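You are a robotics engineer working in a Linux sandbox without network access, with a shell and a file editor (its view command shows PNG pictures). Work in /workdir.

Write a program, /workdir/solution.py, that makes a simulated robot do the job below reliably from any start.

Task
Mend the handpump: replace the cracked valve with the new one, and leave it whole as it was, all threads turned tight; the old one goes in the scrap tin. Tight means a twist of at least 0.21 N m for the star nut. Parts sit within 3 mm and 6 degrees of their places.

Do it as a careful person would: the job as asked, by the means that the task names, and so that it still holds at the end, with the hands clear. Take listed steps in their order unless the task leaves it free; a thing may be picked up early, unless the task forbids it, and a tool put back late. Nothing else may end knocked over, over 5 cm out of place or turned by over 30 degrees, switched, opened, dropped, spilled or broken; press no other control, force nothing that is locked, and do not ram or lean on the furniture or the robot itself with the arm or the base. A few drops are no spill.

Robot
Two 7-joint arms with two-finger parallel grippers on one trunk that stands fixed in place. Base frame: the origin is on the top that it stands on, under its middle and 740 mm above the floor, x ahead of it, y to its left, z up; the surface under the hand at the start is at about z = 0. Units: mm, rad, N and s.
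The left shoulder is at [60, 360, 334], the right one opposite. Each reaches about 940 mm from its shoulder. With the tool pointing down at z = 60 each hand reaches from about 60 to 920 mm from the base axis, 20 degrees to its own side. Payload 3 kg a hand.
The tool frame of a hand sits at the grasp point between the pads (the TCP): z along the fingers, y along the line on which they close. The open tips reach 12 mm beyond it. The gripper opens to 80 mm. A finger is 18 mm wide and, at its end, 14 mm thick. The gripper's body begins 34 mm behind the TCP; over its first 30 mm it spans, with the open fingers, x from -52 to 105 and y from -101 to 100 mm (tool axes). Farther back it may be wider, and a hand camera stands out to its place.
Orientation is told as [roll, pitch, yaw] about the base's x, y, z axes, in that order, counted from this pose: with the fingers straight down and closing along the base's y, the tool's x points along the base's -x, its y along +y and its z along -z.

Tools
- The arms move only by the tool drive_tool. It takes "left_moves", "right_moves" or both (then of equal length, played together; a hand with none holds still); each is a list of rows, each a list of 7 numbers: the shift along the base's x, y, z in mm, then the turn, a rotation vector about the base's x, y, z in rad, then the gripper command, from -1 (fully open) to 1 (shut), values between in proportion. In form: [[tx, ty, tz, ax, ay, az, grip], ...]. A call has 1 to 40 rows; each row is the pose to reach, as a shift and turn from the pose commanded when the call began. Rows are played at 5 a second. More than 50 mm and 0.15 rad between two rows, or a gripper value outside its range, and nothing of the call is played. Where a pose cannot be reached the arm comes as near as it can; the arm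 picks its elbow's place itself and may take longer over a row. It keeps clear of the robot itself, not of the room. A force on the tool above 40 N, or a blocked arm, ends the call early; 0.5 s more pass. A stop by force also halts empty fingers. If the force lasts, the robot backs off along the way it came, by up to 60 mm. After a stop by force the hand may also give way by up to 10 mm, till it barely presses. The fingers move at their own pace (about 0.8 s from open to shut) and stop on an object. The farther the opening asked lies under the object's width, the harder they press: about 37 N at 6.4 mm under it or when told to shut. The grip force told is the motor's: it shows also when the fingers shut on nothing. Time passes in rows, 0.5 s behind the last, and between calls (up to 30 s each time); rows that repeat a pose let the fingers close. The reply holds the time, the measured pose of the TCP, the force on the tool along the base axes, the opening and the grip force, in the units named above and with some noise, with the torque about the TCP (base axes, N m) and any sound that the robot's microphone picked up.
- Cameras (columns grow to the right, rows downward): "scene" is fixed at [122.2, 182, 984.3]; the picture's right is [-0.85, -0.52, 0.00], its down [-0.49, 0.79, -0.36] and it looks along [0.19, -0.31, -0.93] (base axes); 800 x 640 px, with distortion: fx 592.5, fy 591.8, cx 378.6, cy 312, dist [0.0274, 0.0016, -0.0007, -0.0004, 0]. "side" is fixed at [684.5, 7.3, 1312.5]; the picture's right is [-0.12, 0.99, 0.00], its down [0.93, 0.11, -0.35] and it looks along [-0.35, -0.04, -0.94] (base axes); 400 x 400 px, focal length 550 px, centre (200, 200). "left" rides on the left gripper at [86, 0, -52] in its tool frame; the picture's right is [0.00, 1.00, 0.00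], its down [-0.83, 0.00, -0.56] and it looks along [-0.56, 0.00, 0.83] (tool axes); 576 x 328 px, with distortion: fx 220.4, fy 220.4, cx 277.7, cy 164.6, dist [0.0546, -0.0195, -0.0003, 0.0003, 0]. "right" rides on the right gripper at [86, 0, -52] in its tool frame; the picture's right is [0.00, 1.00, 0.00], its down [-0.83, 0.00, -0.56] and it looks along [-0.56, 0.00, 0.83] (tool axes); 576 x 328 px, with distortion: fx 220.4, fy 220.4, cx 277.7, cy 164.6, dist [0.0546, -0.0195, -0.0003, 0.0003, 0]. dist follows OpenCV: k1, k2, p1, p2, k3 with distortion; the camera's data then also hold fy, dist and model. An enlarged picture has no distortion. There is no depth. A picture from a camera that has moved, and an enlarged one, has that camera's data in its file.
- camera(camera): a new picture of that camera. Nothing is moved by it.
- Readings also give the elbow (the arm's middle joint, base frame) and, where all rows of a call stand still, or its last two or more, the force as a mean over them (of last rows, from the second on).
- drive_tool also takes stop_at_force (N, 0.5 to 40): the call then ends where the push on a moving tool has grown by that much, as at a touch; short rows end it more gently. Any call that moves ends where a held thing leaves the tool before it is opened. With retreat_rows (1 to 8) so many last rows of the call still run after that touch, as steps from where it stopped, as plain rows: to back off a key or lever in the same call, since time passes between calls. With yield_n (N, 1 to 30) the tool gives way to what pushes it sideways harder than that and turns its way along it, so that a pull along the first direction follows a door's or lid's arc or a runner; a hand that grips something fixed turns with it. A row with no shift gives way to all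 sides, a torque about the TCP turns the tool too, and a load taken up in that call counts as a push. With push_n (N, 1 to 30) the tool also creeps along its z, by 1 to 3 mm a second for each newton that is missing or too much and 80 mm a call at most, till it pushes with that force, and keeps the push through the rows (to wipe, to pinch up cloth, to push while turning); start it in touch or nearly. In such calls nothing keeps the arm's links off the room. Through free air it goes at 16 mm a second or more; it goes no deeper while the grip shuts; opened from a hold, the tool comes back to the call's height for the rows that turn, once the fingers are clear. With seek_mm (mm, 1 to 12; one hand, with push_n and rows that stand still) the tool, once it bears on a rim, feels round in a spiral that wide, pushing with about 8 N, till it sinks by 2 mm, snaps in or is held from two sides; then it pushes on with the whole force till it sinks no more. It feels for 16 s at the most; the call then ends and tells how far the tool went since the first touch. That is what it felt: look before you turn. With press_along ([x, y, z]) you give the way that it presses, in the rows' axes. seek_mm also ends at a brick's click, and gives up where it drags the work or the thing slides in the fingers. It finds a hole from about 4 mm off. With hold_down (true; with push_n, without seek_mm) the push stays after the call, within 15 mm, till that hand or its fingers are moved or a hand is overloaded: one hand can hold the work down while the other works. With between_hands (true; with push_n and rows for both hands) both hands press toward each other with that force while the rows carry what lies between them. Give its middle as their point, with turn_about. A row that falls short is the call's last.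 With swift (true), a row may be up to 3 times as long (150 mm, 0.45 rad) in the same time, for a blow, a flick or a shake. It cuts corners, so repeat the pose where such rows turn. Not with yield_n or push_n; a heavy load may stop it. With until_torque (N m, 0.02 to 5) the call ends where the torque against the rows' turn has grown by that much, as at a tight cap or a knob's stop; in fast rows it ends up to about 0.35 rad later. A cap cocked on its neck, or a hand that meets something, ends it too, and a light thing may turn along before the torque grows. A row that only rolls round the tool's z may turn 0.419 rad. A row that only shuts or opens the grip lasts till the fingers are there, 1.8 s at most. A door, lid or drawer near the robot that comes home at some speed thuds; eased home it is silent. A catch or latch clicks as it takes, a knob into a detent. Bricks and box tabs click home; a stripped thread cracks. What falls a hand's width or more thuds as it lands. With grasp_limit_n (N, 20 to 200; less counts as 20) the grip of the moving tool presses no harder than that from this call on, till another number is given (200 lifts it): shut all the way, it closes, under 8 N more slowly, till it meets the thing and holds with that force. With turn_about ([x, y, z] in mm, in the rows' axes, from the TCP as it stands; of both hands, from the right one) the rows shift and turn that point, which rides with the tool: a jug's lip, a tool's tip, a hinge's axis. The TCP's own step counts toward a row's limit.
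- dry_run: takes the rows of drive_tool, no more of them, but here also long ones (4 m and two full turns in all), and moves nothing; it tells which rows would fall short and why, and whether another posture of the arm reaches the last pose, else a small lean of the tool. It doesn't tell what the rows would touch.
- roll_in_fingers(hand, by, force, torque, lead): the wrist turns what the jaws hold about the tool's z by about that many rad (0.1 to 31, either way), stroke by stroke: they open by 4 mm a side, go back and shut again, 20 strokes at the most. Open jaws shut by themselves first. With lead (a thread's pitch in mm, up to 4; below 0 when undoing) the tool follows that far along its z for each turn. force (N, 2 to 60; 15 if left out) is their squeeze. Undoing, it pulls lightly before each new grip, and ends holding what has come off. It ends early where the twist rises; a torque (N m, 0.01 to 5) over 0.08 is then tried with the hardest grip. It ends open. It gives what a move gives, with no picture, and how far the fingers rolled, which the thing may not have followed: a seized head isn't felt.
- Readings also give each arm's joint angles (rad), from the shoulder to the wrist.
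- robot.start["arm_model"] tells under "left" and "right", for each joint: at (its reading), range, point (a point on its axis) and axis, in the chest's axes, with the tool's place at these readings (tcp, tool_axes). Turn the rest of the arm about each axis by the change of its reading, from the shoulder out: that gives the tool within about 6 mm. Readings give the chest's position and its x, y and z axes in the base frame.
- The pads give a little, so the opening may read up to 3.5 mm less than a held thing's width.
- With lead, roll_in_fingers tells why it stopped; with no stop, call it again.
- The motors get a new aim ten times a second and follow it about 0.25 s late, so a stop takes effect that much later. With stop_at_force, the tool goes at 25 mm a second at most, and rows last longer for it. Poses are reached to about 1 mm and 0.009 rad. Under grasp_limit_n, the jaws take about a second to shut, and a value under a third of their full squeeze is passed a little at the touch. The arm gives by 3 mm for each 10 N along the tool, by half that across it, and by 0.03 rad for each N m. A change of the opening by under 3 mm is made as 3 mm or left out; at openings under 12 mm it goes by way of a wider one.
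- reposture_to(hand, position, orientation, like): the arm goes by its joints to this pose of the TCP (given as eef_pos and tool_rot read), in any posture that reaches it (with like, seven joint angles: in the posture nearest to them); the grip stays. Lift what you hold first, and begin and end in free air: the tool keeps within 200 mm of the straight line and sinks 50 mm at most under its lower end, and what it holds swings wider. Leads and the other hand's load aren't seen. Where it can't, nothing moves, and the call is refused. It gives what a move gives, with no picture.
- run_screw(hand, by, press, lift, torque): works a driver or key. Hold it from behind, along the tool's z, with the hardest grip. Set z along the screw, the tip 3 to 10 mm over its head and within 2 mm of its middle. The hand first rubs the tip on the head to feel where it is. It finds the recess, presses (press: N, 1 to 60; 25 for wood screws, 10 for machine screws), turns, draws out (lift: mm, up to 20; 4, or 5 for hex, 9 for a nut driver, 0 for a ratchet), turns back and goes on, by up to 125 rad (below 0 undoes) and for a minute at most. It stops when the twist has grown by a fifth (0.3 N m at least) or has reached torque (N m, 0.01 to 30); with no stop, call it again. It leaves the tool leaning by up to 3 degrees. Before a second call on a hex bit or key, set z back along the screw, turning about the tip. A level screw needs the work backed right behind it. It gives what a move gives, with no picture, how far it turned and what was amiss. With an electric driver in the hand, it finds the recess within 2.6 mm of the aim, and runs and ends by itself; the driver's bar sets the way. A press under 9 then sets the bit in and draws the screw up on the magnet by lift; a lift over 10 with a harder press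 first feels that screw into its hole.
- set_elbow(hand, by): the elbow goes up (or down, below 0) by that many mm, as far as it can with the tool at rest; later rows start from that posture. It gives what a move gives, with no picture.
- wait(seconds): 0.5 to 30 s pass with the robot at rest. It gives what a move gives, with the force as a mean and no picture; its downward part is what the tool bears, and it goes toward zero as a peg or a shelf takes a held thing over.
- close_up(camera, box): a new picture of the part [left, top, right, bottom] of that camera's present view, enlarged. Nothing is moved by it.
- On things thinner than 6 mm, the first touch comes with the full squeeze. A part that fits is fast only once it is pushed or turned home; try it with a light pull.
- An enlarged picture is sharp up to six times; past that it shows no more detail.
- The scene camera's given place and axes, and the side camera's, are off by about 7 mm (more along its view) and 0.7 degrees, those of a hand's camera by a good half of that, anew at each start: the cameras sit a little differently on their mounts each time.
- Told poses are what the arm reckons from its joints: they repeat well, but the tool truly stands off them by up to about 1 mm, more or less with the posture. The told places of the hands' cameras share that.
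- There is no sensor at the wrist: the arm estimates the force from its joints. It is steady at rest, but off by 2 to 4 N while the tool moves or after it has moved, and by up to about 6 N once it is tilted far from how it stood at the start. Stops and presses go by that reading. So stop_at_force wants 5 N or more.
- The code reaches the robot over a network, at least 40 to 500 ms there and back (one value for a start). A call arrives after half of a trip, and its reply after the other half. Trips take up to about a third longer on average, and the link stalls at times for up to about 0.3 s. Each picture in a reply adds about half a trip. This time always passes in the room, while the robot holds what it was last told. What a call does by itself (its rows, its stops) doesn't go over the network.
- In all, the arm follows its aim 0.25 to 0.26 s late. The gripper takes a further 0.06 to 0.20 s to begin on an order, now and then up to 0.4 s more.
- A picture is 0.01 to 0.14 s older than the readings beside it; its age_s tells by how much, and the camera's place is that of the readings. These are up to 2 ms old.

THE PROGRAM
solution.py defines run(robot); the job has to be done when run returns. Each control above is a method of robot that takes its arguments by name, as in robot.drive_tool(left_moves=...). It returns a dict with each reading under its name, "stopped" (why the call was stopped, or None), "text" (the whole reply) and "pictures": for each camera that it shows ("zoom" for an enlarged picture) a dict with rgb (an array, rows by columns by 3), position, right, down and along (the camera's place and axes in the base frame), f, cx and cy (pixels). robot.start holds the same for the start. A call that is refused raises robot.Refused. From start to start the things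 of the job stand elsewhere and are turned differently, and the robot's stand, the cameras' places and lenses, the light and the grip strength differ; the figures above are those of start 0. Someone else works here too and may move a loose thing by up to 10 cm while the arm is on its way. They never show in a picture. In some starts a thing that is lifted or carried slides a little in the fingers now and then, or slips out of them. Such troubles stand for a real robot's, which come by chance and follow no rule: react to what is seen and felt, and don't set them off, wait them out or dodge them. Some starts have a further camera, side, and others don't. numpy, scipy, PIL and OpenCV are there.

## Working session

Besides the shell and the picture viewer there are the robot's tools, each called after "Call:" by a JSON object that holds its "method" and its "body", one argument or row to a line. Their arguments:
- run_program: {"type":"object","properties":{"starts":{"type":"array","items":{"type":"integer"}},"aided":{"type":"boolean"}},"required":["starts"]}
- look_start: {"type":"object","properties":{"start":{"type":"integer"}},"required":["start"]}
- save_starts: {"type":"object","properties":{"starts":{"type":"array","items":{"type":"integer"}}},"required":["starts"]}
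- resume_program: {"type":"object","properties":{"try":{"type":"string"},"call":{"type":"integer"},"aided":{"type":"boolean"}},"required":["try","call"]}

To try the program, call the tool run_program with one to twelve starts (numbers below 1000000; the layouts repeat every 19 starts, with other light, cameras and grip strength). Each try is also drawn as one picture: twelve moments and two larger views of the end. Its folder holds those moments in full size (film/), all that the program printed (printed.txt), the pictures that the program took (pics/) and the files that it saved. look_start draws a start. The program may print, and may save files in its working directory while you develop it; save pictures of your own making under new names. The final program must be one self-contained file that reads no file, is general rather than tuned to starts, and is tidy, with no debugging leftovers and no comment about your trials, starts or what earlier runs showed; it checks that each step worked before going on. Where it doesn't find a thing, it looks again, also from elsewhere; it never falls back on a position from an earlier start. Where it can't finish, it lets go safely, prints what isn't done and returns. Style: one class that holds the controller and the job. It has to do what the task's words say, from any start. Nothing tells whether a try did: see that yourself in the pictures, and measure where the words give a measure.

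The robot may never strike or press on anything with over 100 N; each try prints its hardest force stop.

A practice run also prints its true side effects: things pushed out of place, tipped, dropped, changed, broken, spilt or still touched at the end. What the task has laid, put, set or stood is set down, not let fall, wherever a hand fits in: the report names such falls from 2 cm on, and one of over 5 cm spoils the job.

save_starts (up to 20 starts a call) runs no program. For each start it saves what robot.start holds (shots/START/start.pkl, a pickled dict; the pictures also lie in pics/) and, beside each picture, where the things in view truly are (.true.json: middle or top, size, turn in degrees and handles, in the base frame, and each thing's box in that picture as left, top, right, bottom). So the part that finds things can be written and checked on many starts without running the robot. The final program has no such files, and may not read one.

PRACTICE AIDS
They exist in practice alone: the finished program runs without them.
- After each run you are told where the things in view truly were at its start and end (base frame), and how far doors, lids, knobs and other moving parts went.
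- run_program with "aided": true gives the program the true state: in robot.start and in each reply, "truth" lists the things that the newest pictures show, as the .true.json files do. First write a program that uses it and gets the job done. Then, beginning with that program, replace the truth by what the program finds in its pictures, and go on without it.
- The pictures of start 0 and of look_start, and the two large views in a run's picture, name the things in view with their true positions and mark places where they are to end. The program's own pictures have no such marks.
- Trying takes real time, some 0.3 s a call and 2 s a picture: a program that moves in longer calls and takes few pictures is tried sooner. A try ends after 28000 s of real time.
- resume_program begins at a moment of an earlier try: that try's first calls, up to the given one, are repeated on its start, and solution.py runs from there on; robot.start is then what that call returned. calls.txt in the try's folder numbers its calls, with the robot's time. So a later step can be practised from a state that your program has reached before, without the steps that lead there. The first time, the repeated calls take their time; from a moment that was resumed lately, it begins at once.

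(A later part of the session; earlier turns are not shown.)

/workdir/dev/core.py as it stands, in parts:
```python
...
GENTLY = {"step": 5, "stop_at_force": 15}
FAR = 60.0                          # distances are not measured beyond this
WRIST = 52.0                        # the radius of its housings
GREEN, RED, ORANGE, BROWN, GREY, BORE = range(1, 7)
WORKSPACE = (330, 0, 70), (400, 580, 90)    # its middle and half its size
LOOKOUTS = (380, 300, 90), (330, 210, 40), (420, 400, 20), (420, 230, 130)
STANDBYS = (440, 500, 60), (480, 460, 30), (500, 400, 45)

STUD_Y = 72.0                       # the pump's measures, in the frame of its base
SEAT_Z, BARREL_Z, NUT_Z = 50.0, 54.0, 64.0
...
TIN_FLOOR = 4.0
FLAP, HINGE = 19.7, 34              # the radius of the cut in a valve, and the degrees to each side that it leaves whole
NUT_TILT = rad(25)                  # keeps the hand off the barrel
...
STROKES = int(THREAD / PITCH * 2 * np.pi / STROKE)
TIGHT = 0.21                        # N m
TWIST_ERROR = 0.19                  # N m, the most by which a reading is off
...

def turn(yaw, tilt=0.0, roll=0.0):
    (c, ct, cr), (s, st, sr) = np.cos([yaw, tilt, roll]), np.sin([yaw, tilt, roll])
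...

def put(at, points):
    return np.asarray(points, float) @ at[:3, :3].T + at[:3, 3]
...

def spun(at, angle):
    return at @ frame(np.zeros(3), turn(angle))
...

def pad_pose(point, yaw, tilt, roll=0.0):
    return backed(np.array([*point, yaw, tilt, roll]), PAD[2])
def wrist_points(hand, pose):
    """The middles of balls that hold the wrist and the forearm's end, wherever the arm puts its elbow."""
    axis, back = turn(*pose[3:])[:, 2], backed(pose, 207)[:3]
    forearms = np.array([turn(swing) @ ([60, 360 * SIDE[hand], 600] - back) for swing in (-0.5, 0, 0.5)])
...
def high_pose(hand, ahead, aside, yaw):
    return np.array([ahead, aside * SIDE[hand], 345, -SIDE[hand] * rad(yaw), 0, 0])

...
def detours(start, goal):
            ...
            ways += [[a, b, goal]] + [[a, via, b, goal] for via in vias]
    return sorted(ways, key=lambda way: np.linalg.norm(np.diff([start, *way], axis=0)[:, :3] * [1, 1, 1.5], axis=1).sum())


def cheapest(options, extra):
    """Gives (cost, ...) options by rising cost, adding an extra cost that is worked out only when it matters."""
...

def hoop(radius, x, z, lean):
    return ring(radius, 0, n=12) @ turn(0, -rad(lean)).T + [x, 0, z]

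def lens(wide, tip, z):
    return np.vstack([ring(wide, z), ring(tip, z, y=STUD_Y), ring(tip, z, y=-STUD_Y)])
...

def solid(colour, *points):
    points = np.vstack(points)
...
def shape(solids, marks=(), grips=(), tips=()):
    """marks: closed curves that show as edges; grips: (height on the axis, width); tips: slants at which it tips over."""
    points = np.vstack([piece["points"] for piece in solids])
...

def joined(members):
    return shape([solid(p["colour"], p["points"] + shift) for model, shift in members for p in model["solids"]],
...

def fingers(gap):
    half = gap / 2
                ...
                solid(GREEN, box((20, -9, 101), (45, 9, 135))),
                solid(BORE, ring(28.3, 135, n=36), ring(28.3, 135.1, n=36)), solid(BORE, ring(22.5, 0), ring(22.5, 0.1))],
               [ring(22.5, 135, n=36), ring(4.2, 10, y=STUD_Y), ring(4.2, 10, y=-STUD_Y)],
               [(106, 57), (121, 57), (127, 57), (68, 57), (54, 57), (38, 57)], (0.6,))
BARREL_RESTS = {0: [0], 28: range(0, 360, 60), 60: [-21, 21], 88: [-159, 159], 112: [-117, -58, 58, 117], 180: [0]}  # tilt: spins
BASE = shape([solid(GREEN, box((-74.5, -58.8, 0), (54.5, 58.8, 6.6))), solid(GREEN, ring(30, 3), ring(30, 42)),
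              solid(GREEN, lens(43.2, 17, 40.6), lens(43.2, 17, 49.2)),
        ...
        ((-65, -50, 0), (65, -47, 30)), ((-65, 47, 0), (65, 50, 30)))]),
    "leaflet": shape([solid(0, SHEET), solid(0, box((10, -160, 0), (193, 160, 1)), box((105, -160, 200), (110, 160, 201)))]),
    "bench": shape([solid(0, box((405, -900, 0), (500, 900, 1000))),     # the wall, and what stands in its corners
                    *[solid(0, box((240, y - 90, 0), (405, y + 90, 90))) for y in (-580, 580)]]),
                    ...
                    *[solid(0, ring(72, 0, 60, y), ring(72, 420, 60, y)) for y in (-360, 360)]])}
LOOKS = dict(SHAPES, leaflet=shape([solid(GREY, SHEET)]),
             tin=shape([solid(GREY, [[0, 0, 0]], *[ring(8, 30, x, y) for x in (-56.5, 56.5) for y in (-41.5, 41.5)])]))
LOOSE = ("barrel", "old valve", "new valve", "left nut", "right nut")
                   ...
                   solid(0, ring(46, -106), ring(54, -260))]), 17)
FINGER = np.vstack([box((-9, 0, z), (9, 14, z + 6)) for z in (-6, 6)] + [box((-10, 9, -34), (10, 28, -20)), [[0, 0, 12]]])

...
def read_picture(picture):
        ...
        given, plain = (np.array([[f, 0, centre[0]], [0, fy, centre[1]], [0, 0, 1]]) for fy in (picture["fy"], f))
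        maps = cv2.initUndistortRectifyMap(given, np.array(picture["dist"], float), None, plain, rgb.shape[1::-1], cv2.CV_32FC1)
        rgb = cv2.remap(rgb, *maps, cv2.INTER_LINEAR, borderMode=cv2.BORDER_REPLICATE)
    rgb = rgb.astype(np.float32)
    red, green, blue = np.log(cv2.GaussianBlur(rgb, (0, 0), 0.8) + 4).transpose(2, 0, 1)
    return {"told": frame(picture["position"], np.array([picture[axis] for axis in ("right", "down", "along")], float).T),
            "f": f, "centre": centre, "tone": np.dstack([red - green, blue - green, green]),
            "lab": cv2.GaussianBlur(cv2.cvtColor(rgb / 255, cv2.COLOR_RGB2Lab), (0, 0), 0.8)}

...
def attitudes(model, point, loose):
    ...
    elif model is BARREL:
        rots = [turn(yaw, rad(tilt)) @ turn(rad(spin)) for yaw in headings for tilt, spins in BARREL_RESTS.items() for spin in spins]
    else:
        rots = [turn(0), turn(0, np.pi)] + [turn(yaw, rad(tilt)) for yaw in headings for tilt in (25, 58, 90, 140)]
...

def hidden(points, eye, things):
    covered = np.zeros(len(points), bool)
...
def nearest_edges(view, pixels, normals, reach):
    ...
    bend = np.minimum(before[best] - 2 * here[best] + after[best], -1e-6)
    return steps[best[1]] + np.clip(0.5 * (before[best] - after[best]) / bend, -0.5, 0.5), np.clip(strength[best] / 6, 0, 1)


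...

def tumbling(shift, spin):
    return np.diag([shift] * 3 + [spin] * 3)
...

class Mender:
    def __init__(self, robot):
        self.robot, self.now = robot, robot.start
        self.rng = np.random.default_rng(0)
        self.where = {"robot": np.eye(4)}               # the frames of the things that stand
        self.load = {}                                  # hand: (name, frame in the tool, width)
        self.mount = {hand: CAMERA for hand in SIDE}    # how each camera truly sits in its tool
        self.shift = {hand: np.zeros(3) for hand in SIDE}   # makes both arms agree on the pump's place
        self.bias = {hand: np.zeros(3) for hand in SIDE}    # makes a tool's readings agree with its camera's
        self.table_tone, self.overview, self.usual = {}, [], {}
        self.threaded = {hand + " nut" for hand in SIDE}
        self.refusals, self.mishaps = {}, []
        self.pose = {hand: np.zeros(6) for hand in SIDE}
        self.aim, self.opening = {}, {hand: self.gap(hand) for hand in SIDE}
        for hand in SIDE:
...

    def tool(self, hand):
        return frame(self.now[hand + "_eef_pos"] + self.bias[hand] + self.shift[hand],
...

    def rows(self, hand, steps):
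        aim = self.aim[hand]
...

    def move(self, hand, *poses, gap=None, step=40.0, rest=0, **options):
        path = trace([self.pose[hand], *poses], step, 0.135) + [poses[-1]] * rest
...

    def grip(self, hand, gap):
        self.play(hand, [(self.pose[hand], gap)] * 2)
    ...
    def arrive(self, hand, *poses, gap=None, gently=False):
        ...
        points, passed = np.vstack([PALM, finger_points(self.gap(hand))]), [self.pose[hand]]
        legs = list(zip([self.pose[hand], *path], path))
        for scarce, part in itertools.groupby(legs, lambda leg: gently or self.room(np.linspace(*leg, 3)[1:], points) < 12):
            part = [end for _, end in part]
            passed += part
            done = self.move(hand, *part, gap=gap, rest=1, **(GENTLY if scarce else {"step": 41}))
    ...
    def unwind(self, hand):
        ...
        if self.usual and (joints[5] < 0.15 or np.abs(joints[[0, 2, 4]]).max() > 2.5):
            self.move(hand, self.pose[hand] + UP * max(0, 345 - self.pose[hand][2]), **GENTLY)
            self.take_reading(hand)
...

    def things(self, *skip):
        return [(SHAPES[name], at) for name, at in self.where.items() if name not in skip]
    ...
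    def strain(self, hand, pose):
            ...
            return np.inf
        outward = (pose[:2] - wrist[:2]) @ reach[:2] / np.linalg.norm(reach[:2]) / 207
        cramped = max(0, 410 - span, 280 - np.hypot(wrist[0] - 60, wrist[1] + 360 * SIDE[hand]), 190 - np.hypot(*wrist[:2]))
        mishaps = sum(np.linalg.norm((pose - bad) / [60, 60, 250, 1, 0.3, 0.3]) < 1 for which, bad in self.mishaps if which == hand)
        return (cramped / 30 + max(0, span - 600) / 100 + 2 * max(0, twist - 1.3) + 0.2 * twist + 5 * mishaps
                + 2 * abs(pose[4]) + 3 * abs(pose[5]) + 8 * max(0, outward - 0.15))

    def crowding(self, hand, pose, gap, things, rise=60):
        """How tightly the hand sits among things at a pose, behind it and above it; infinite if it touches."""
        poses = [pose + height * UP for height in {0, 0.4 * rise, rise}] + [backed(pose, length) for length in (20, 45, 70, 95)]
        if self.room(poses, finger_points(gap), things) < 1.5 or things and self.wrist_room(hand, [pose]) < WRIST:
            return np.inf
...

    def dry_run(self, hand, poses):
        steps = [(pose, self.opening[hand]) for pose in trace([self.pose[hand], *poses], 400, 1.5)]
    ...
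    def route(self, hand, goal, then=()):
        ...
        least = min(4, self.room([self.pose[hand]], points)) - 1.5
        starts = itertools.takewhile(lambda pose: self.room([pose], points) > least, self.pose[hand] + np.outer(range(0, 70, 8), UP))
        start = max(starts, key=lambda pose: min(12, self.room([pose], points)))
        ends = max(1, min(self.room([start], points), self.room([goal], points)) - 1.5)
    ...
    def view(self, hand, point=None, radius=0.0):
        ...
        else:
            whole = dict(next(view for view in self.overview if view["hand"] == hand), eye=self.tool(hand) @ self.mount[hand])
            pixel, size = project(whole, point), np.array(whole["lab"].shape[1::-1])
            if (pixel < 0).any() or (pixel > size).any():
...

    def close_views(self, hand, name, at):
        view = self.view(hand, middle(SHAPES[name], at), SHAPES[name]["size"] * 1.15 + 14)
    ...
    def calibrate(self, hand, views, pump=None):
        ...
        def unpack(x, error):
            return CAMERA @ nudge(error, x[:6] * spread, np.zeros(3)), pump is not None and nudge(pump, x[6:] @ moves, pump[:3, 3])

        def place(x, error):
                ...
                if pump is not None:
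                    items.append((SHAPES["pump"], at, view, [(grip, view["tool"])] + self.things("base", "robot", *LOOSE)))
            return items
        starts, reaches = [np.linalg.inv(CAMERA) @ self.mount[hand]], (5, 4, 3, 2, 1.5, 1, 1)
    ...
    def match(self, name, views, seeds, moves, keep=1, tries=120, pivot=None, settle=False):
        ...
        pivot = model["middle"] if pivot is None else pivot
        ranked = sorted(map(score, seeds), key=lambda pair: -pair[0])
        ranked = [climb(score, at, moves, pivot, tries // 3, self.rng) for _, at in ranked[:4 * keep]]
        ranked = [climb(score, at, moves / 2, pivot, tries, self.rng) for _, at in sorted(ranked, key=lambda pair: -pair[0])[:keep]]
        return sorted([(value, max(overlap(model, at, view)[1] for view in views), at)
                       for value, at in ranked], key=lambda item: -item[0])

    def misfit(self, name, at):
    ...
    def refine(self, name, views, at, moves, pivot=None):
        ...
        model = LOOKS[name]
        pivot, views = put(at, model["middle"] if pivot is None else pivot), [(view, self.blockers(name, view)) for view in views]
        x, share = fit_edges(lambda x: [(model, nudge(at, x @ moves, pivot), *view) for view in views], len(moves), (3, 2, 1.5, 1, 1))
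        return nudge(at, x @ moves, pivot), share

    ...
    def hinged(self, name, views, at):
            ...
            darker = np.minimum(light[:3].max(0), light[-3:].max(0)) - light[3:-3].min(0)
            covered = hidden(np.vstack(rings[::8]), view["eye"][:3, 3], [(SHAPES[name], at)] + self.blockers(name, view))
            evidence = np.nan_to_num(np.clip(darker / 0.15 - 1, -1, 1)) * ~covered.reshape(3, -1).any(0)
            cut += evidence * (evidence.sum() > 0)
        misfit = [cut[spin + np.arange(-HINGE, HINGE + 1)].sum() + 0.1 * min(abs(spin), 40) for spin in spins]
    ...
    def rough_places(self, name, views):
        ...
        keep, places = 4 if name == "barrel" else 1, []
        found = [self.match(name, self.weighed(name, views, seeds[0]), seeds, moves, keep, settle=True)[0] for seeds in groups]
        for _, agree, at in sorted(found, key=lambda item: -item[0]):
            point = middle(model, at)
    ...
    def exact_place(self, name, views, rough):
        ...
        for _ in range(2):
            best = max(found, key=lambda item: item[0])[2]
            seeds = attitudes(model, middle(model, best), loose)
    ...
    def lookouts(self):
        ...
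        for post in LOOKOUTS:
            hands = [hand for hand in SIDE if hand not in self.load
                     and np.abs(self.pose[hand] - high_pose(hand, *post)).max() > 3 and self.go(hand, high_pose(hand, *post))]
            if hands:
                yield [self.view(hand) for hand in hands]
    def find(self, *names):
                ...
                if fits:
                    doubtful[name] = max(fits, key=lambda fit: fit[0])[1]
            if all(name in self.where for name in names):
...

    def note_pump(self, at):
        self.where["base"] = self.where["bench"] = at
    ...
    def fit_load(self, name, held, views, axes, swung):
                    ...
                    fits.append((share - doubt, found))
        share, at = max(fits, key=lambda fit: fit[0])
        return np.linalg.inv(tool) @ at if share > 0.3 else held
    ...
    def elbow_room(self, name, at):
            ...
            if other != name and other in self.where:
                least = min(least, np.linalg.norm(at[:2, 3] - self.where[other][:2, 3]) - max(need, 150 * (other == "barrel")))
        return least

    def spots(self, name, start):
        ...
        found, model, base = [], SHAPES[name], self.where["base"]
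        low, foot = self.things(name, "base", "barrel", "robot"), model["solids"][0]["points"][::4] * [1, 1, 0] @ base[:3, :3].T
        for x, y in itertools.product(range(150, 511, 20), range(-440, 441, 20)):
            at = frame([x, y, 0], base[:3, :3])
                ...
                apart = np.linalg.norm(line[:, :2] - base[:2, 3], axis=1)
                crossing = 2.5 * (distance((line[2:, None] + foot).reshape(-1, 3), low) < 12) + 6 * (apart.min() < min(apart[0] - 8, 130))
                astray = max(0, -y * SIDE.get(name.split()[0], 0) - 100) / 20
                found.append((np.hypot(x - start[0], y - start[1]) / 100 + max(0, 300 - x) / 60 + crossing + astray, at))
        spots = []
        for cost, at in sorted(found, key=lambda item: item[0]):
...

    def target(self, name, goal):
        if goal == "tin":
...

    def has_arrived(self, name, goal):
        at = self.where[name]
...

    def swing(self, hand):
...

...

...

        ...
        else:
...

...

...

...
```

```bash
cd /workdir/dev; cp core.py core_038pre.py; cat > tidy.py <<'E'
s=open('core_038pre.py').read()
def rep(a,b,n=1):
    global s
    assert s.count(a)==n,(a,s.count(a))
    s=s.replace(a,b)
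def doc(head,text):
    pad=' '*(len(head)-len(head.lstrip())+4)
    rep(head+'\n',head+'\n'+pad+'"""'+text+'"""\n')

# constants
rep('''FAR = 60.0                          # distances are not measured beyond this
WRIST = 52.0                        # the radius of its housings
GREEN, RED, ORANGE, BROWN, GREY, BORE = range(1, 7)
WORKSPACE = (330, 0, 70), (400, 580, 90)    # its middle and half its size
LOOKOUTS = (380, 300, 90), (330, 210, 40), (420, 400, 20), (420, 230, 130)
STANDBYS = (440, 500, 60), (480, 460, 30), (500, 400, 45)
''','''FAR = 60.0                          # distances are not measured beyond this
HIGH = 345.0                        # a hand at this height is clear of everything on the table
HAND, WRIST = 207.0, 52.0           # the length from the TCP to the wrist, and the radius of the wrist's housings
GREEN, RED, ORANGE, BROWN, GREY, BORE = range(1, 7)     # the colours of solids; 0 is none
WORKSPACE = (330, 0, 70), (400, 580, 90)                # its middle and half its size
LOOKOUTS = (380, 300, 90), (330, 210, 40), (420, 400, 20), (420, 230, 130)  # high poses: ahead, aside, degrees inward
STANDBYS = (440, 500, 60), (480, 460, 30), (500, 400, 45)
''')
rep("backed(pose, 207)","backed(pose, HAND)",2)
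rep("np.linalg.norm(reach[:2]) / 207","np.linalg.norm(reach[:2]) / HAND")
rep("aside * SIDE[hand], 345,","aside * SIDE[hand], HIGH,")
rep("max(0, 345 - self.pose[hand][2])","max(0, HIGH - self.pose[hand][2])",2)
rep("# the radius of the cut in a valve, and the degrees to each side that it leaves whole","# a valve's cut: its radius, and the degrees to each side that stay whole")
rep('''TIGHT = 0.21 ''','''ATTEMPTS = 48                       # looks, picks and placings that may go into bringing one part
TIGHT = 0.21 ''')
rep("for _ in range(48):","for _ in range(ATTEMPTS):")

# geometry
doc("def turn(yaw, tilt=0.0, roll=0.0):","The rotation by yaw about z, then by roll about the new x, then by tilt about the new -y.")
doc("def put(at, points):","The points of a frame in the axes that the frame is given in.")
doc("def spun(at, angle):","The frame turned about its own z.")
doc("def pad_pose(point, yaw, tilt, roll=0.0):","The pose that has the middle of the pads at the point.")
rep('''    return sorted(ways, key=lambda way: np.linalg.norm(np.diff([start, *way], axis=0)[:, :3] * [1, 1, 1.5], axis=1).sum())
''','''    lengths = [np.linalg.norm(np.diff([start, *way], axis=0)[:, :3] * [1, 1, 1.5], axis=1).sum() for way in ways]
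    return [ways[k] for k in np.argsort(lengths, kind="stable")]
''')

# shapes
doc("def hoop(radius, x, z, lean):","A ring round a pipe that leans by so many degrees toward x.")
doc("def lens(wide, tip, z):","The outline of a flange: wide in the middle, with a tip round each stud.")
doc("def solid(colour, *points):","The convex solid round the points.")
rep('''    """marks: closed curves that show as edges; grips: (height on the axis, width); tips: slants at which it tips over."""''',
'''    """marks: closed curves that show as edges; grips: (height on the axis, width); tips: slants at which it tips."""''')
doc("def joined(members):","One shape from (shape, shift) pairs.")
doc("def fingers(gap):","The shape of the fingers in the tool, as the hand's camera sees them.")
rep('''                solid(BORE, ring(28.3, 135, n=36), ring(28.3, 135.1, n=36)), solid(BORE, ring(22.5, 0), ring(22.5, 0.1))],''',
'''                solid(BORE, ring(28.3, 135, n=36), ring(28.3, 135.1, n=36)),
                solid(BORE, ring(22.5, 0), ring(22.5, 0.1))],''')
rep('''BARREL_RESTS = {0: [0], 28: range(0, 360, 60), 60: [-21, 21], 88: [-159, 159], 112: [-117, -58, 58, 117], 180: [0]}  # tilt: spins
''','''BARREL_RESTS = {0: [0], 28: range(0, 360, 60), 60: [-21, 21], 88: [-159, 159],      # tilt: spins, in degrees
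                112: [-117, -58, 58, 117], 180: [0]}
''')
rep('''    "leaflet": shape([solid(0, SHEET), solid(0, box((10, -160, 0), (193, 160, 1)), box((105, -160, 200), (110, 160, 201)))]),''',
'''    "leaflet": shape([solid(0, SHEET),
                      solid(0, box((10, -160, 0), (193, 160, 1)), box((105, -160, 200), (110, 160, 201)))]),''')
rep('''LOOKS = dict(SHAPES, leaflet=shape([solid(GREY, SHEET)]),
''','''LOOKS = dict(SHAPES, leaflet=shape([solid(GREY, SHEET)]),                   # the shapes as the cameras see them
''')
rep('''FINGER = np.vstack([box((-9, 0, z), (9, 14, z + 6)) for z in (-6, 6)] + [box((-10, 9, -34), (10, 28, -20)), [[0, 0, 12]]])''',
'''FINGER = np.vstack([box((-9, 0, -6), (9, 14, 0)), box((-9, 0, 6), (9, 14, 12)),
                    box((-10, 9, -34), (10, 28, -20)), [[0, 0, 12]]])''')

# pictures
rep('''        maps = cv2.initUndistortRectifyMap(given, np.array(picture["dist"], float), None, plain, rgb.shape[1::-1], cv2.CV_32FC1)
''','''        distortion = np.array(picture["dist"], float)
        maps = cv2.initUndistortRectifyMap(given, distortion, None, plain, rgb.shape[1::-1], cv2.CV_32FC1)
''')
rep('''    return {"told": frame(picture["position"], np.array([picture[axis] for axis in ("right", "down", "along")], float).T),
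            "f": f, "centre": centre, "tone": np.dstack([red - green, blue - green, green]),
''','''    axes = np.array([picture[axis] for axis in ("right", "down", "along")], float).T
    return {"told": frame(picture["position"], axes), "f": f, "centre": centre,
            "tone": np.dstack([red - green, blue - green, green]),
''')
rep('''        rots = [turn(yaw, rad(tilt)) @ turn(rad(spin)) for yaw in headings for tilt, spins in BARREL_RESTS.items() for spin in spins]''',
'''        rots = [turn(yaw, rad(tilt)) @ turn(rad(spin))
                for yaw in headings for tilt, spins in BARREL_RESTS.items() for spin in spins]''')
doc("def hidden(points, eye, things):","Which of the points lie behind one of the (shape, frame) pairs.")
rep('''    return steps[best[1]] + np.clip(0.5 * (before[best] - after[best]) / bend, -0.5, 0.5), np.clip(strength[best] / 6, 0, 1)
''','''    fraction = np.clip(0.5 * (before[best] - after[best]) / bend, -0.5, 0.5)
    return steps[best[1]] + fraction, np.clip(strength[best] / 6, 0, 1)
''')
doc("def tumbling(shift, spin):","Moves of a thing that may shift and turn every way.")

# controller
rep('''class Mender:
    def __init__''','''class Mender:
    """Drives the robot through the repair, and keeps track of where each thing stands or is held."""

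    def __init__''')
rep('''        self.table_tone, self.overview, self.usual = {}, [], {}
        self.threaded = {hand + " nut" for hand in SIDE}
        self.refusals, self.mishaps = {}, []
        self.pose = {hand: np.zeros(6) for hand in SIDE}
''','''        self.table_tone, self.overview = {}, []         # the table's colour in each camera, and the first views
        self.usual = {}                                 # each arm's posture at its first lookout
        self.threaded = {hand + " nut" for hand in SIDE}
        self.regrip = False                             # whether the load has to be set down and taken anew
        self.mishaps = []                               # (hand, pose) where something went wrong with this part
        self.pose = {hand: np.zeros(6) for hand in SIDE}
''')
rep("self.refusals[name] = True","self.regrip = True",2)
rep("self.refusals, self.mishaps = {}, []","self.regrip, self.mishaps = False, []")
rep('''                    self.place(hand, "aside" if self.refusals.pop(name, False) else goal)
''','''                    regrip, self.regrip = self.regrip, False
                    self.place(hand, "aside" if regrip else goal)
''')
rep('''        self.where = {"robot": np.eye(4)}               # the frames of the things that stand
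        self.load = {}                                  # hand: (name, frame in the tool, width)
        self.mount = {hand: CAMERA for hand in SIDE}    # how each camera truly sits in its tool
''','''        self.where = {"robot": np.eye(4)}                   # the frames of the things that stand
        self.load = {}                                      # hand: (name, frame in the tool, width)
        self.mount = {hand: CAMERA for hand in SIDE}        # how each camera truly sits in its tool
''')
for t in ("# the table's colour in each","# each arm's posture","# whether the load has","# (hand, pose) where"): rep(t,"    "+t)
rep('''for hand in SIDE}    # makes a tool's readings''','''for hand in SIDE}    # makes a tool's readings''')
doc("    def tool(self, hand):","The tool's measured frame.")
doc("    def rows(self, hand, steps):","The rows of drive_tool for (pose, opening) steps.")
doc("    def move(self, hand, *poses, gap=None, step=40.0, rest=0, **options):","Moves in straight legs through the poses and rests for so many rows; False if it was stopped.")
doc("    def grip(self, hand, gap):","Asks for an opening and returns the one reached.")
rep('''        legs = list(zip([self.pose[hand], *path], path))
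        for scarce, part in itertools.groupby(legs, lambda leg: gently or self.room(np.linspace(*leg, 3)[1:], points) < 12):
            part = [end for _, end in part]
''','''        legs = [(gently or self.room(np.linspace(start, end, 3)[1:], points) < 12, end)
                for start, end in zip([self.pose[hand], *path], path)]
        for scarce, part in itertools.groupby(legs, lambda leg: leg[0]):
            part = [end for _, end in part]
''')
rep('''        cramped = max(0, 410 - span, 280 - np.hypot(wrist[0] - 60, wrist[1] + 360 * SIDE[hand]), 190 - np.hypot(*wrist[:2]))
        mishaps = sum(np.linalg.norm((pose - bad) / [60, 60, 250, 1, 0.3, 0.3]) < 1 for which, bad in self.mishaps if which == hand)
''','''        from_other_arm = np.hypot(wrist[0] - 60, wrist[1] + 360 * SIDE[hand])
        cramped = max(0, 410 - span, 280 - from_other_arm, 190 - np.hypot(*wrist[:2]))
        mishaps = sum(np.linalg.norm((pose - bad) / [60, 60, 250, 1, 0.3, 0.3]) < 1
                      for which, bad in self.mishaps if which == hand)
''')
rep('''        poses = [pose + height * UP for height in {0, 0.4 * rise, rise}] + [backed(pose, length) for length in (20, 45, 70, 95)]
''','''        poses = [pose + height * UP for height in (0, 24, 60)] + [backed(pose, length) for length in (20, 45, 70, 95)]
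''')
rep("def crowding(self, hand, pose, gap, things, rise=60):","def crowding(self, hand, pose, gap, things):")
rep('''        starts = itertools.takewhile(lambda pose: self.room([pose], points) > least, self.pose[hand] + np.outer(range(0, 70, 8), UP))
''','''        raised = self.pose[hand] + np.outer(range(0, 70, 8), UP)
        starts = itertools.takewhile(lambda pose: self.room([pose], points) > least, raised)
''')
doc("    def things(self, *skip):","The (shape, frame) pairs of all that stands, without the named ones.")
doc("    def dry_run(self, hand, poses):","What the robot says of a way through the poses.")
rep('''            whole = dict(next(view for view in self.overview if view["hand"] == hand), eye=self.tool(hand) @ self.mount[hand])
''','''            first = next(view for view in self.overview if view["hand"] == hand)
            whole = dict(first, eye=self.tool(hand) @ self.mount[hand])
''')
doc("    def close_views(self, hand, name, at):","An enlarged view of a thing, in a list that is empty if the hand's camera does not face it.")
rep('''            return CAMERA @ nudge(error, x[:6] * spread, np.zeros(3)), pump is not None and nudge(pump, x[6:] @ moves, pump[:3, 3])
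''','''            at = None if pump is None else nudge(pump, x[6:] @ moves, pump[:3, 3])
            return CAMERA @ nudge(error, x[:6] * spread, np.zeros(3)), at
''')
rep('''                    items.append((SHAPES["pump"], at, view, [(grip, view["tool"])] + self.things("base", "robot", *LOOSE)))
''','''                    blockers = [(grip, view["tool"])] + self.things("base", "robot", *LOOSE)
                    items.append((SHAPES["pump"], at, view, blockers))
''')
rep('''        ranked = sorted(map(score, seeds), key=lambda pair: -pair[0])
        ranked = [climb(score, at, moves, pivot, tries // 3, self.rng) for _, at in ranked[:4 * keep]]
        ranked = [climb(score, at, moves / 2, pivot, tries, self.rng) for _, at in sorted(ranked, key=lambda pair: -pair[0])[:keep]]
        return sorted([(value, max(overlap(model, at, view)[1] for view in views), at)
                       for value, at in ranked], key=lambda item: -item[0])
''','''        found = [climb(score, at, moves, pivot, tries // 3, self.rng) for _, at in ranked(map(score, seeds))[:4 * keep]]
        found = [climb(score, at, moves / 2, pivot, tries, self.rng) for _, at in ranked(found)[:keep]]
        return ranked((value, max(overlap(model, at, view)[1] for view in views), at) for value, at in found)
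''')
rep('''def cheapest(options, extra):''','''def ranked(items):
    """Tuples by their first member, the greatest first."""
    return sorted(items, key=lambda item: -item[0])


def cheapest(options, extra):''')
rep("for _, agree, at in sorted(found, key=lambda item: -item[0]):","for _, agree, at in ranked(found):")
rep("max(found, key=lambda item: item[0])[2]","ranked(found)[0][2]",2)
rep("max(fits, key=lambda fit: fit[0])[1]","ranked(fits)[0][1]")
rep("share, at = max(fits, key=lambda fit: fit[0])","share, at = ranked(fits)[0]")
rep('''        pivot, views = put(at, model["middle"] if pivot is None else pivot), [(view, self.blockers(name, view)) for view in views]
        x, share = fit_edges(lambda x: [(model, nudge(at, x @ moves, pivot), *view) for view in views], len(moves), (3, 2, 1.5, 1, 1))
''','''        pivot = put(at, model["middle"] if pivot is None else pivot)
        views = [(view, self.blockers(name, view)) for view in views]
        x, share = fit_edges(lambda x: [(model, nudge(at, x @ moves, pivot), *view) for view in views],
                             len(moves), (3, 2, 1.5, 1, 1))
''')
rep('''            covered = hidden(np.vstack(rings[::8]), view["eye"][:3, 3], [(SHAPES[name], at)] + self.blockers(name, view))
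            evidence = np.nan_to_num(np.clip(darker / 0.15 - 1, -1, 1)) * ~covered.reshape(3, -1).any(0)
''','''            blockers = [(SHAPES[name], at)] + self.blockers(name, view)
            covered = hidden(np.vstack(rings[::8]), view["eye"][:3, 3], blockers).reshape(3, -1).any(0)
            evidence = np.nan_to_num(np.clip(darker / 0.15 - 1, -1, 1)) * ~covered
''')
rep('''        found = [self.match(name, self.weighed(name, views, seeds[0]), seeds, moves, keep, settle=True)[0] for seeds in groups]''',
'''        found = [self.match(name, self.weighed(name, views, seeds[0]), seeds, moves, keep, settle=True)[0]
                 for seeds in groups]''')
rep('''            hands = [hand for hand in SIDE if hand not in self.load
                     and np.abs(self.pose[hand] - high_pose(hand, *post)).max() > 3 and self.go(hand, high_pose(hand, *post))]
''','''            goals = {hand: high_pose(hand, *post) for hand in SIDE if hand not in self.load}
            hands = [hand for hand, goal in goals.items()
                     if np.abs(self.pose[hand] - goal).max() > 3 and self.go(hand, goal)]
''')
doc("    def note_pump(self, at):","Notes the pump's frame, and with it those of the parts that are on it.")
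rep('''                least = min(least, np.linalg.norm(at[:2, 3] - self.where[other][:2, 3]) - max(need, 150 * (other == "barrel")))
''','''                apart = np.linalg.norm(at[:2, 3] - self.where[other][:2, 3])
                least = min(least, apart - max(need, 150 * (other == "barrel")))
''')
rep('''        low, foot = self.things(name, "base", "barrel", "robot"), model["solids"][0]["points"][::4] * [1, 1, 0] @ base[:3, :3].T
''','''        low = self.things(name, "base", "barrel", "robot")
        foot = model["solids"][0]["points"][::4] * [1, 1, 0] @ base[:3, :3].T
''')
rep('''                crossing = 2.5 * (distance((line[2:, None] + foot).reshape(-1, 3), low) < 12) + 6 * (apart.min() < min(apart[0] - 8, 130))
                astray = max(0, -y * SIDE.get(name.split()[0], 0) - 100) / 20
                found.append((np.hypot(x - start[0], y - start[1]) / 100 + max(0, 300 - x) / 60 + crossing + astray, at))
''','''                over_things = distance((line[2:, None] + foot).reshape(-1, 3), low) < 12
                over_pump = apart.min() < min(apart[0] - 8, 130)
                astray = max(0, 300 - x) / 60 + max(0, -y * SIDE.get(name.split()[0], 0) - 100) / 20
                length = np.hypot(x - start[0], y - start[1]) / 100
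                found.append((length + astray + 2.5 * over_things + 6 * over_pump, at))
''')
doc("    def target(self, name, goal):","The frame in which a part is set down in the tin or on the pump.")
doc("    def has_arrived(self, name, goal):","Whether a part was last seen to stand as it should at the goal.")
rep('''        return np.linalg.norm(off[:3, 3]) < 2.6 and slant(off) < 0.07 and (name not in KEYED or abs(heading(off)) < 0.07)
''','''        return np.linalg.norm(off[:3, 3]) < 2.6 and max(slant(off), abs(heading(off)) * (name in KEYED)) < 0.07
''')
rep('''            options = [(8 * short + 12 * np.searchsorted(SHAPES[name]["tips"], short), upright - np.sign(upright) * short, 0)
''','''            tips = SHAPES[name]["tips"]
            options = [(8 * short + 12 * np.searchsorted(tips, short), upright - np.sign(upright) * short, 0)
''')
rep('''            options += sorted(group, key=lambda option: option[0])[:60]

        def tightness(at, pose):
''','''            options += sorted(group, key=lambda option: option[0])[:60]

        def tightness(_, pose):
''')
rep('''            grips = [(hand, pose)] + ([self.end_grip(name, laid)[1:]] if goal == "aside" and slant(laid) > model["tips"][0] else [])
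            return sum(self.crowding(*grip, gap, things) for grip in grips) + (FAR - apart) / 20 if apart > 15 else np.inf
''','''            if apart <= 15:
                return np.inf
            grips = [(hand, pose)]
            if goal == "aside" and slant(laid) > model["tips"][0]:
                grips.append(self.end_grip(name, laid)[1:])
            return sum(self.crowding(*grip, gap, things) for grip in grips) + (FAR - apart) / 20
''')
rep('''        for (rank, (height, width)), (yaw, roll), (cost, tilt) in itertools.product(enumerate(model["grips"]), jaw_lines(at), tilts):
            pose = pad_pose(put(at, [0, 0, height]), yaw, rad(tilt), roll)
            cost += 1.5 * min(rank, 2) + 8 * abs(turn(yaw, 0, roll)[:, 1] @ at[:3, 0]) * (name == "barrel")
            options += [(cost + self.strain(hand, pose), hand, pose, height, width, []) for hand in SIDE]
''','''        for rank, (height, width) in enumerate(model["grips"]):
            for (yaw, roll), (cost, tilt) in itertools.product(jaw_lines(at), tilts):
                pose = pad_pose(put(at, [0, 0, height]), yaw, rad(tilt), roll)
                cost += 1.5 * min(rank, 2) + 8 * abs(turn(yaw, 0, roll)[:, 1] @ at[:3, 0]) * (name == "barrel")
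                options += [(cost + self.strain(hand, pose), hand, pose, height, width, []) for hand in SIDE]
''')
rep('''"""(cost, hand, opening, first pose, last pose) of the roomiest push of a part toward the open, with one finger."""''',
'''"""(cost, hand, opening, first pose, last pose) of the roomiest one-finger push of a part toward the open."""''')
rep('''            poses = [*np.linspace(last, first, 4), *(backed(pose, length) for pose in (first, last) for length in (20, 45, 70))]
''','''            poses = [*np.linspace(last, first, 4),
                     *(backed(pose, length) for pose in (first, last) for length in (20, 45, 70))]
''')
rep('''                       self.room(poses[3:5], tips, [(SHAPES[name], at)]) + 3, self.wrist_room(hand, [first, last]) - WRIST + 6)
''','''                       self.room(poses[3:5], tips, [(SHAPES[name], at)]) + 3,
                       self.wrist_room(hand, [first, last]) - WRIST + 6)
''')
rep('''        bounds = [(-4, 4), (-0.7, 0.7), (7, max(8, top - 4)), (-47, 47), sorted(SIDE[hand] * rad([140, -230])), (-0.9, 0.7), (-0.35, 0.35)]
''','''        bounds = [(-4, 4), (-0.7, 0.7), (7, max(8, top - 4)), (-47, 47),
                  sorted(SIDE[hand] * rad([140, -230])), (-0.9, 0.7), (-0.35, 0.35)]
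''')
rep('''"""Feels round for the hole with a part that bears on a rim; returns its height above the pose, if it is over it."""''',
'''"""Feels for the hole with a part that bears on a rim; returns its height above the pose, if it is over it."""''')
rep('''        for pose in (over + [0, 0, 0, SIDE[hand] * 0.8, -NUT_TILT, 0], over + [0, 0, 0, -SIDE[hand] * 0.5, -NUT_TILT, 0], over - 115 * UP):
''','''        for pose in [over + [0, 0, 0, SIDE[hand] * yaw, -NUT_TILT, 0] for yaw in (0.8, -0.5)] + [over - 115 * UP]:
''')
rep('''                views += [self.view(hand)] + [view for view in [self.view(hand, middle(NUT, self.home(name)), 45)] if view]
''','''                views += filter(None, [self.view(hand), self.view(hand, middle(NUT, self.home(name)), 45)])
''')
rep('''            self.move(hand, self.nut_pose(hand, 30, (clockwise + anticlockwise) / 2) + [0, 18 * SIDE[hand], 0, 0, 0, 0], step=15)
''','''            self.move(hand, self.nut_pose(hand, 30, midway) + [0, 18 * SIDE[hand], 0, 0, 0, 0], step=15)
''')
rep('''        self.make_way_for(hand)
        self.sight_nut(hand)
        self.travel(hand, self.nut_pose(hand, 40, (clockwise + anticlockwise) / 2))
''','''        midway = (clockwise + anticlockwise) / 2
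        self.make_way_for(hand)
        self.sight_nut(hand)
        self.travel(hand, self.nut_pose(hand, 40, midway))
''')
rep('''        arc = [np.array([*(centre + turn(angle) @ (pose[:3] - centre)), pose[3] + angle, *pose[4:]]) for angle in np.linspace(0, -STROKE, 7)]
''','''        arc = [np.array([*(centre + turn(angle) @ (pose[:3] - centre)), pose[3] + angle, *pose[4:]])
               for angle in np.linspace(0, -STROKE, 7)]
''')
rep('''            self.work(hand, [step for k in range(done + 1, done + 5)
                             for step in self.stroke(hand, THREAD * (1 - k / STROKES), anticlockwise, clockwise, LIGHT)])
''','''            rises = [THREAD * (1 - k / STROKES) for k in range(done + 1, done + 5)]
            self.work(hand, [step for rise in rises for step in self.stroke(hand, rise, anticlockwise, clockwise, LIGHT)])
''')
doc("    def twist(self, hand):","The clockwise twist on a nut, from the torque about the fingers' axis.")
doc("    def steps(self):","The job in its order, as (what it is, what does it).")
doc("    def mend(self):","Does the steps in turn; each raises unless it is seen or felt to have worked.")
open('core.py','w').write(s)
E
python tidy.py && awk 'length($0)>120 {print NR": "$0}' core.py; wc -l core.py; python -c "import core"
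```

```text
1540:             self.work(hand, [step for rise in rises for step in self.stroke(hand, rise, anticlockwise, clockwise, LIGHT)])
1616 core.py
```

```bash
cd /workdir/dev; python - <<'E'
s=open('core.py').read()
a='''            rises = [THREAD * (1 - k / STROKES) for k in range(done + 1, done + 5)]
            self.work(hand, [step for rise in rises for step in self.stroke(hand, rise, anticlockwise, clockwise, LIGHT)])
'''
b='''            self.work(hand, [step for rise in THREAD * (1 - np.arange(done + 1, done + 5) / STROKES)
                             for step in self.stroke(hand, rise, anticlockwise, clockwise, LIGHT)])
'''
assert a in s
open('core.py','w').write(s.replace(a,b))
E
awk 'length($0)>120' core.py; (OMP_NUM_THREADS=1 python t38.py 032 > a1.txt 2>&1 & OMP_NUM_THREADS=1 timeout 500 python t6.py 0 2 4 12 > a2.txt 2>&1; wait); cat a1.txt; cut -c1-300 a2.txt; grep -n "refusals" tail.py s_*.py
```

```text
032_start2002 353 exact2 [4. 4. 4. 3.]
032_start2002 401 confirm1 [  0.   0.  -8. -12.]
032_start2002 403 confirm2 [  1.   2. -12. -13.]
032_start2008 278 exact1 [  0.   8.  -8. 141.]
032_start2009 299 exact2 [  0.   8.  -8. 148.]
032_start2015 22 exact2 [5. 5. 5. 4.]
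032_start2015 444 exact2 [158. 158. 158. 158.]
032_start2019 322 load [74. 74. 74. 74.]
032_start2019 407 load [-26.   8. -26. -26.]
confirm1 27 median [1.  1.  1.  1.1] 90% [1.  2.  1.8 2.1] max [ 3.   3.   8.  11.9]
confirm2 24 median [1.  1.  1.  1.2] 90% [2.  2.  2.7 2.4] max [ 3.   3.  12.  12.5]
confirm2seat 8 median [1.  1.5 1.  1.4] 90% [2. 2. 2. 2.] max [2.  2.  2.  2.3]
exact1 13 median [1.  2.  1.  1.7] 90% [3.  3.  3.  3.6] max [  3.    8.    8.  140.7]
exact2 19 median [1.  1.  1.  1.3] 90% [ 4.2  5.6  5.6 33.1] max [158.  158.  158.  157.6]
exact4 1 median [1.  1.  1.  0.8] 90% [1.  1.  1.  0.8] max [1.  1.  1.  0.8]
load 30 median [1.  3.  3.  3.4] 90% [ 3.   8.  24.1 78.4] max [74.  74.  74.  89.9]
===== 0
r right 450 -282 41 | 90 25 0 z 110 2; l left  371 102 41 | -120 25 0 z 110 3; l barre 470 400 136 | 0 0 0 z 209 3; 
  grasps new valve pump 0.2s 0.1 r [228. 130.  20.] [105.   0.   0.] 14.5
cpu 10 robot 495
===== 2
r right 451 -202 41 | 120 25 0 z 110 3; l left  312 201 41 | -150 25 0 z 110 3; 
  grasps barrel aside 5.5s 8.3 r [279.  50. 166.] [180.   0.   0.] 106
r barre 350 340 136 | 180 0 0 z 209 3; 
  grasps new valve pump 0.5s 6.1 r [ 43. 206.  20.] [105.  12.   0.] 14.5
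cpu 12 robot 500
===== 4
r right 491 -202 41 | 120 25 0 z 110 2; l left  371 202 41 | -120 25 0 z 110 3; l barre 150 -100 136 | -180 0 0 z 209 3; 
  grasps new valve pump 0.6s 7.0 r [153. 250.  20.] [120.  12.   0.] 14.5
cpu 10 robot 497
===== 12
r right 411 -242 41 | 120 25 0 z 110 2; l left  430 222 41 | -90 25 0 z 110 3; r barre 310 260 136 | 180 0 0 z 209 3; 
  grasps new valve pump 0.5s 1.5 l [382. -82.  20.] [-60.   0.   0.] 14.5
cpu 8 robot 493
```

```bash
cd /workdir/dev; cp core.py core_038.py; ./mk.sh
```

```text
built
```

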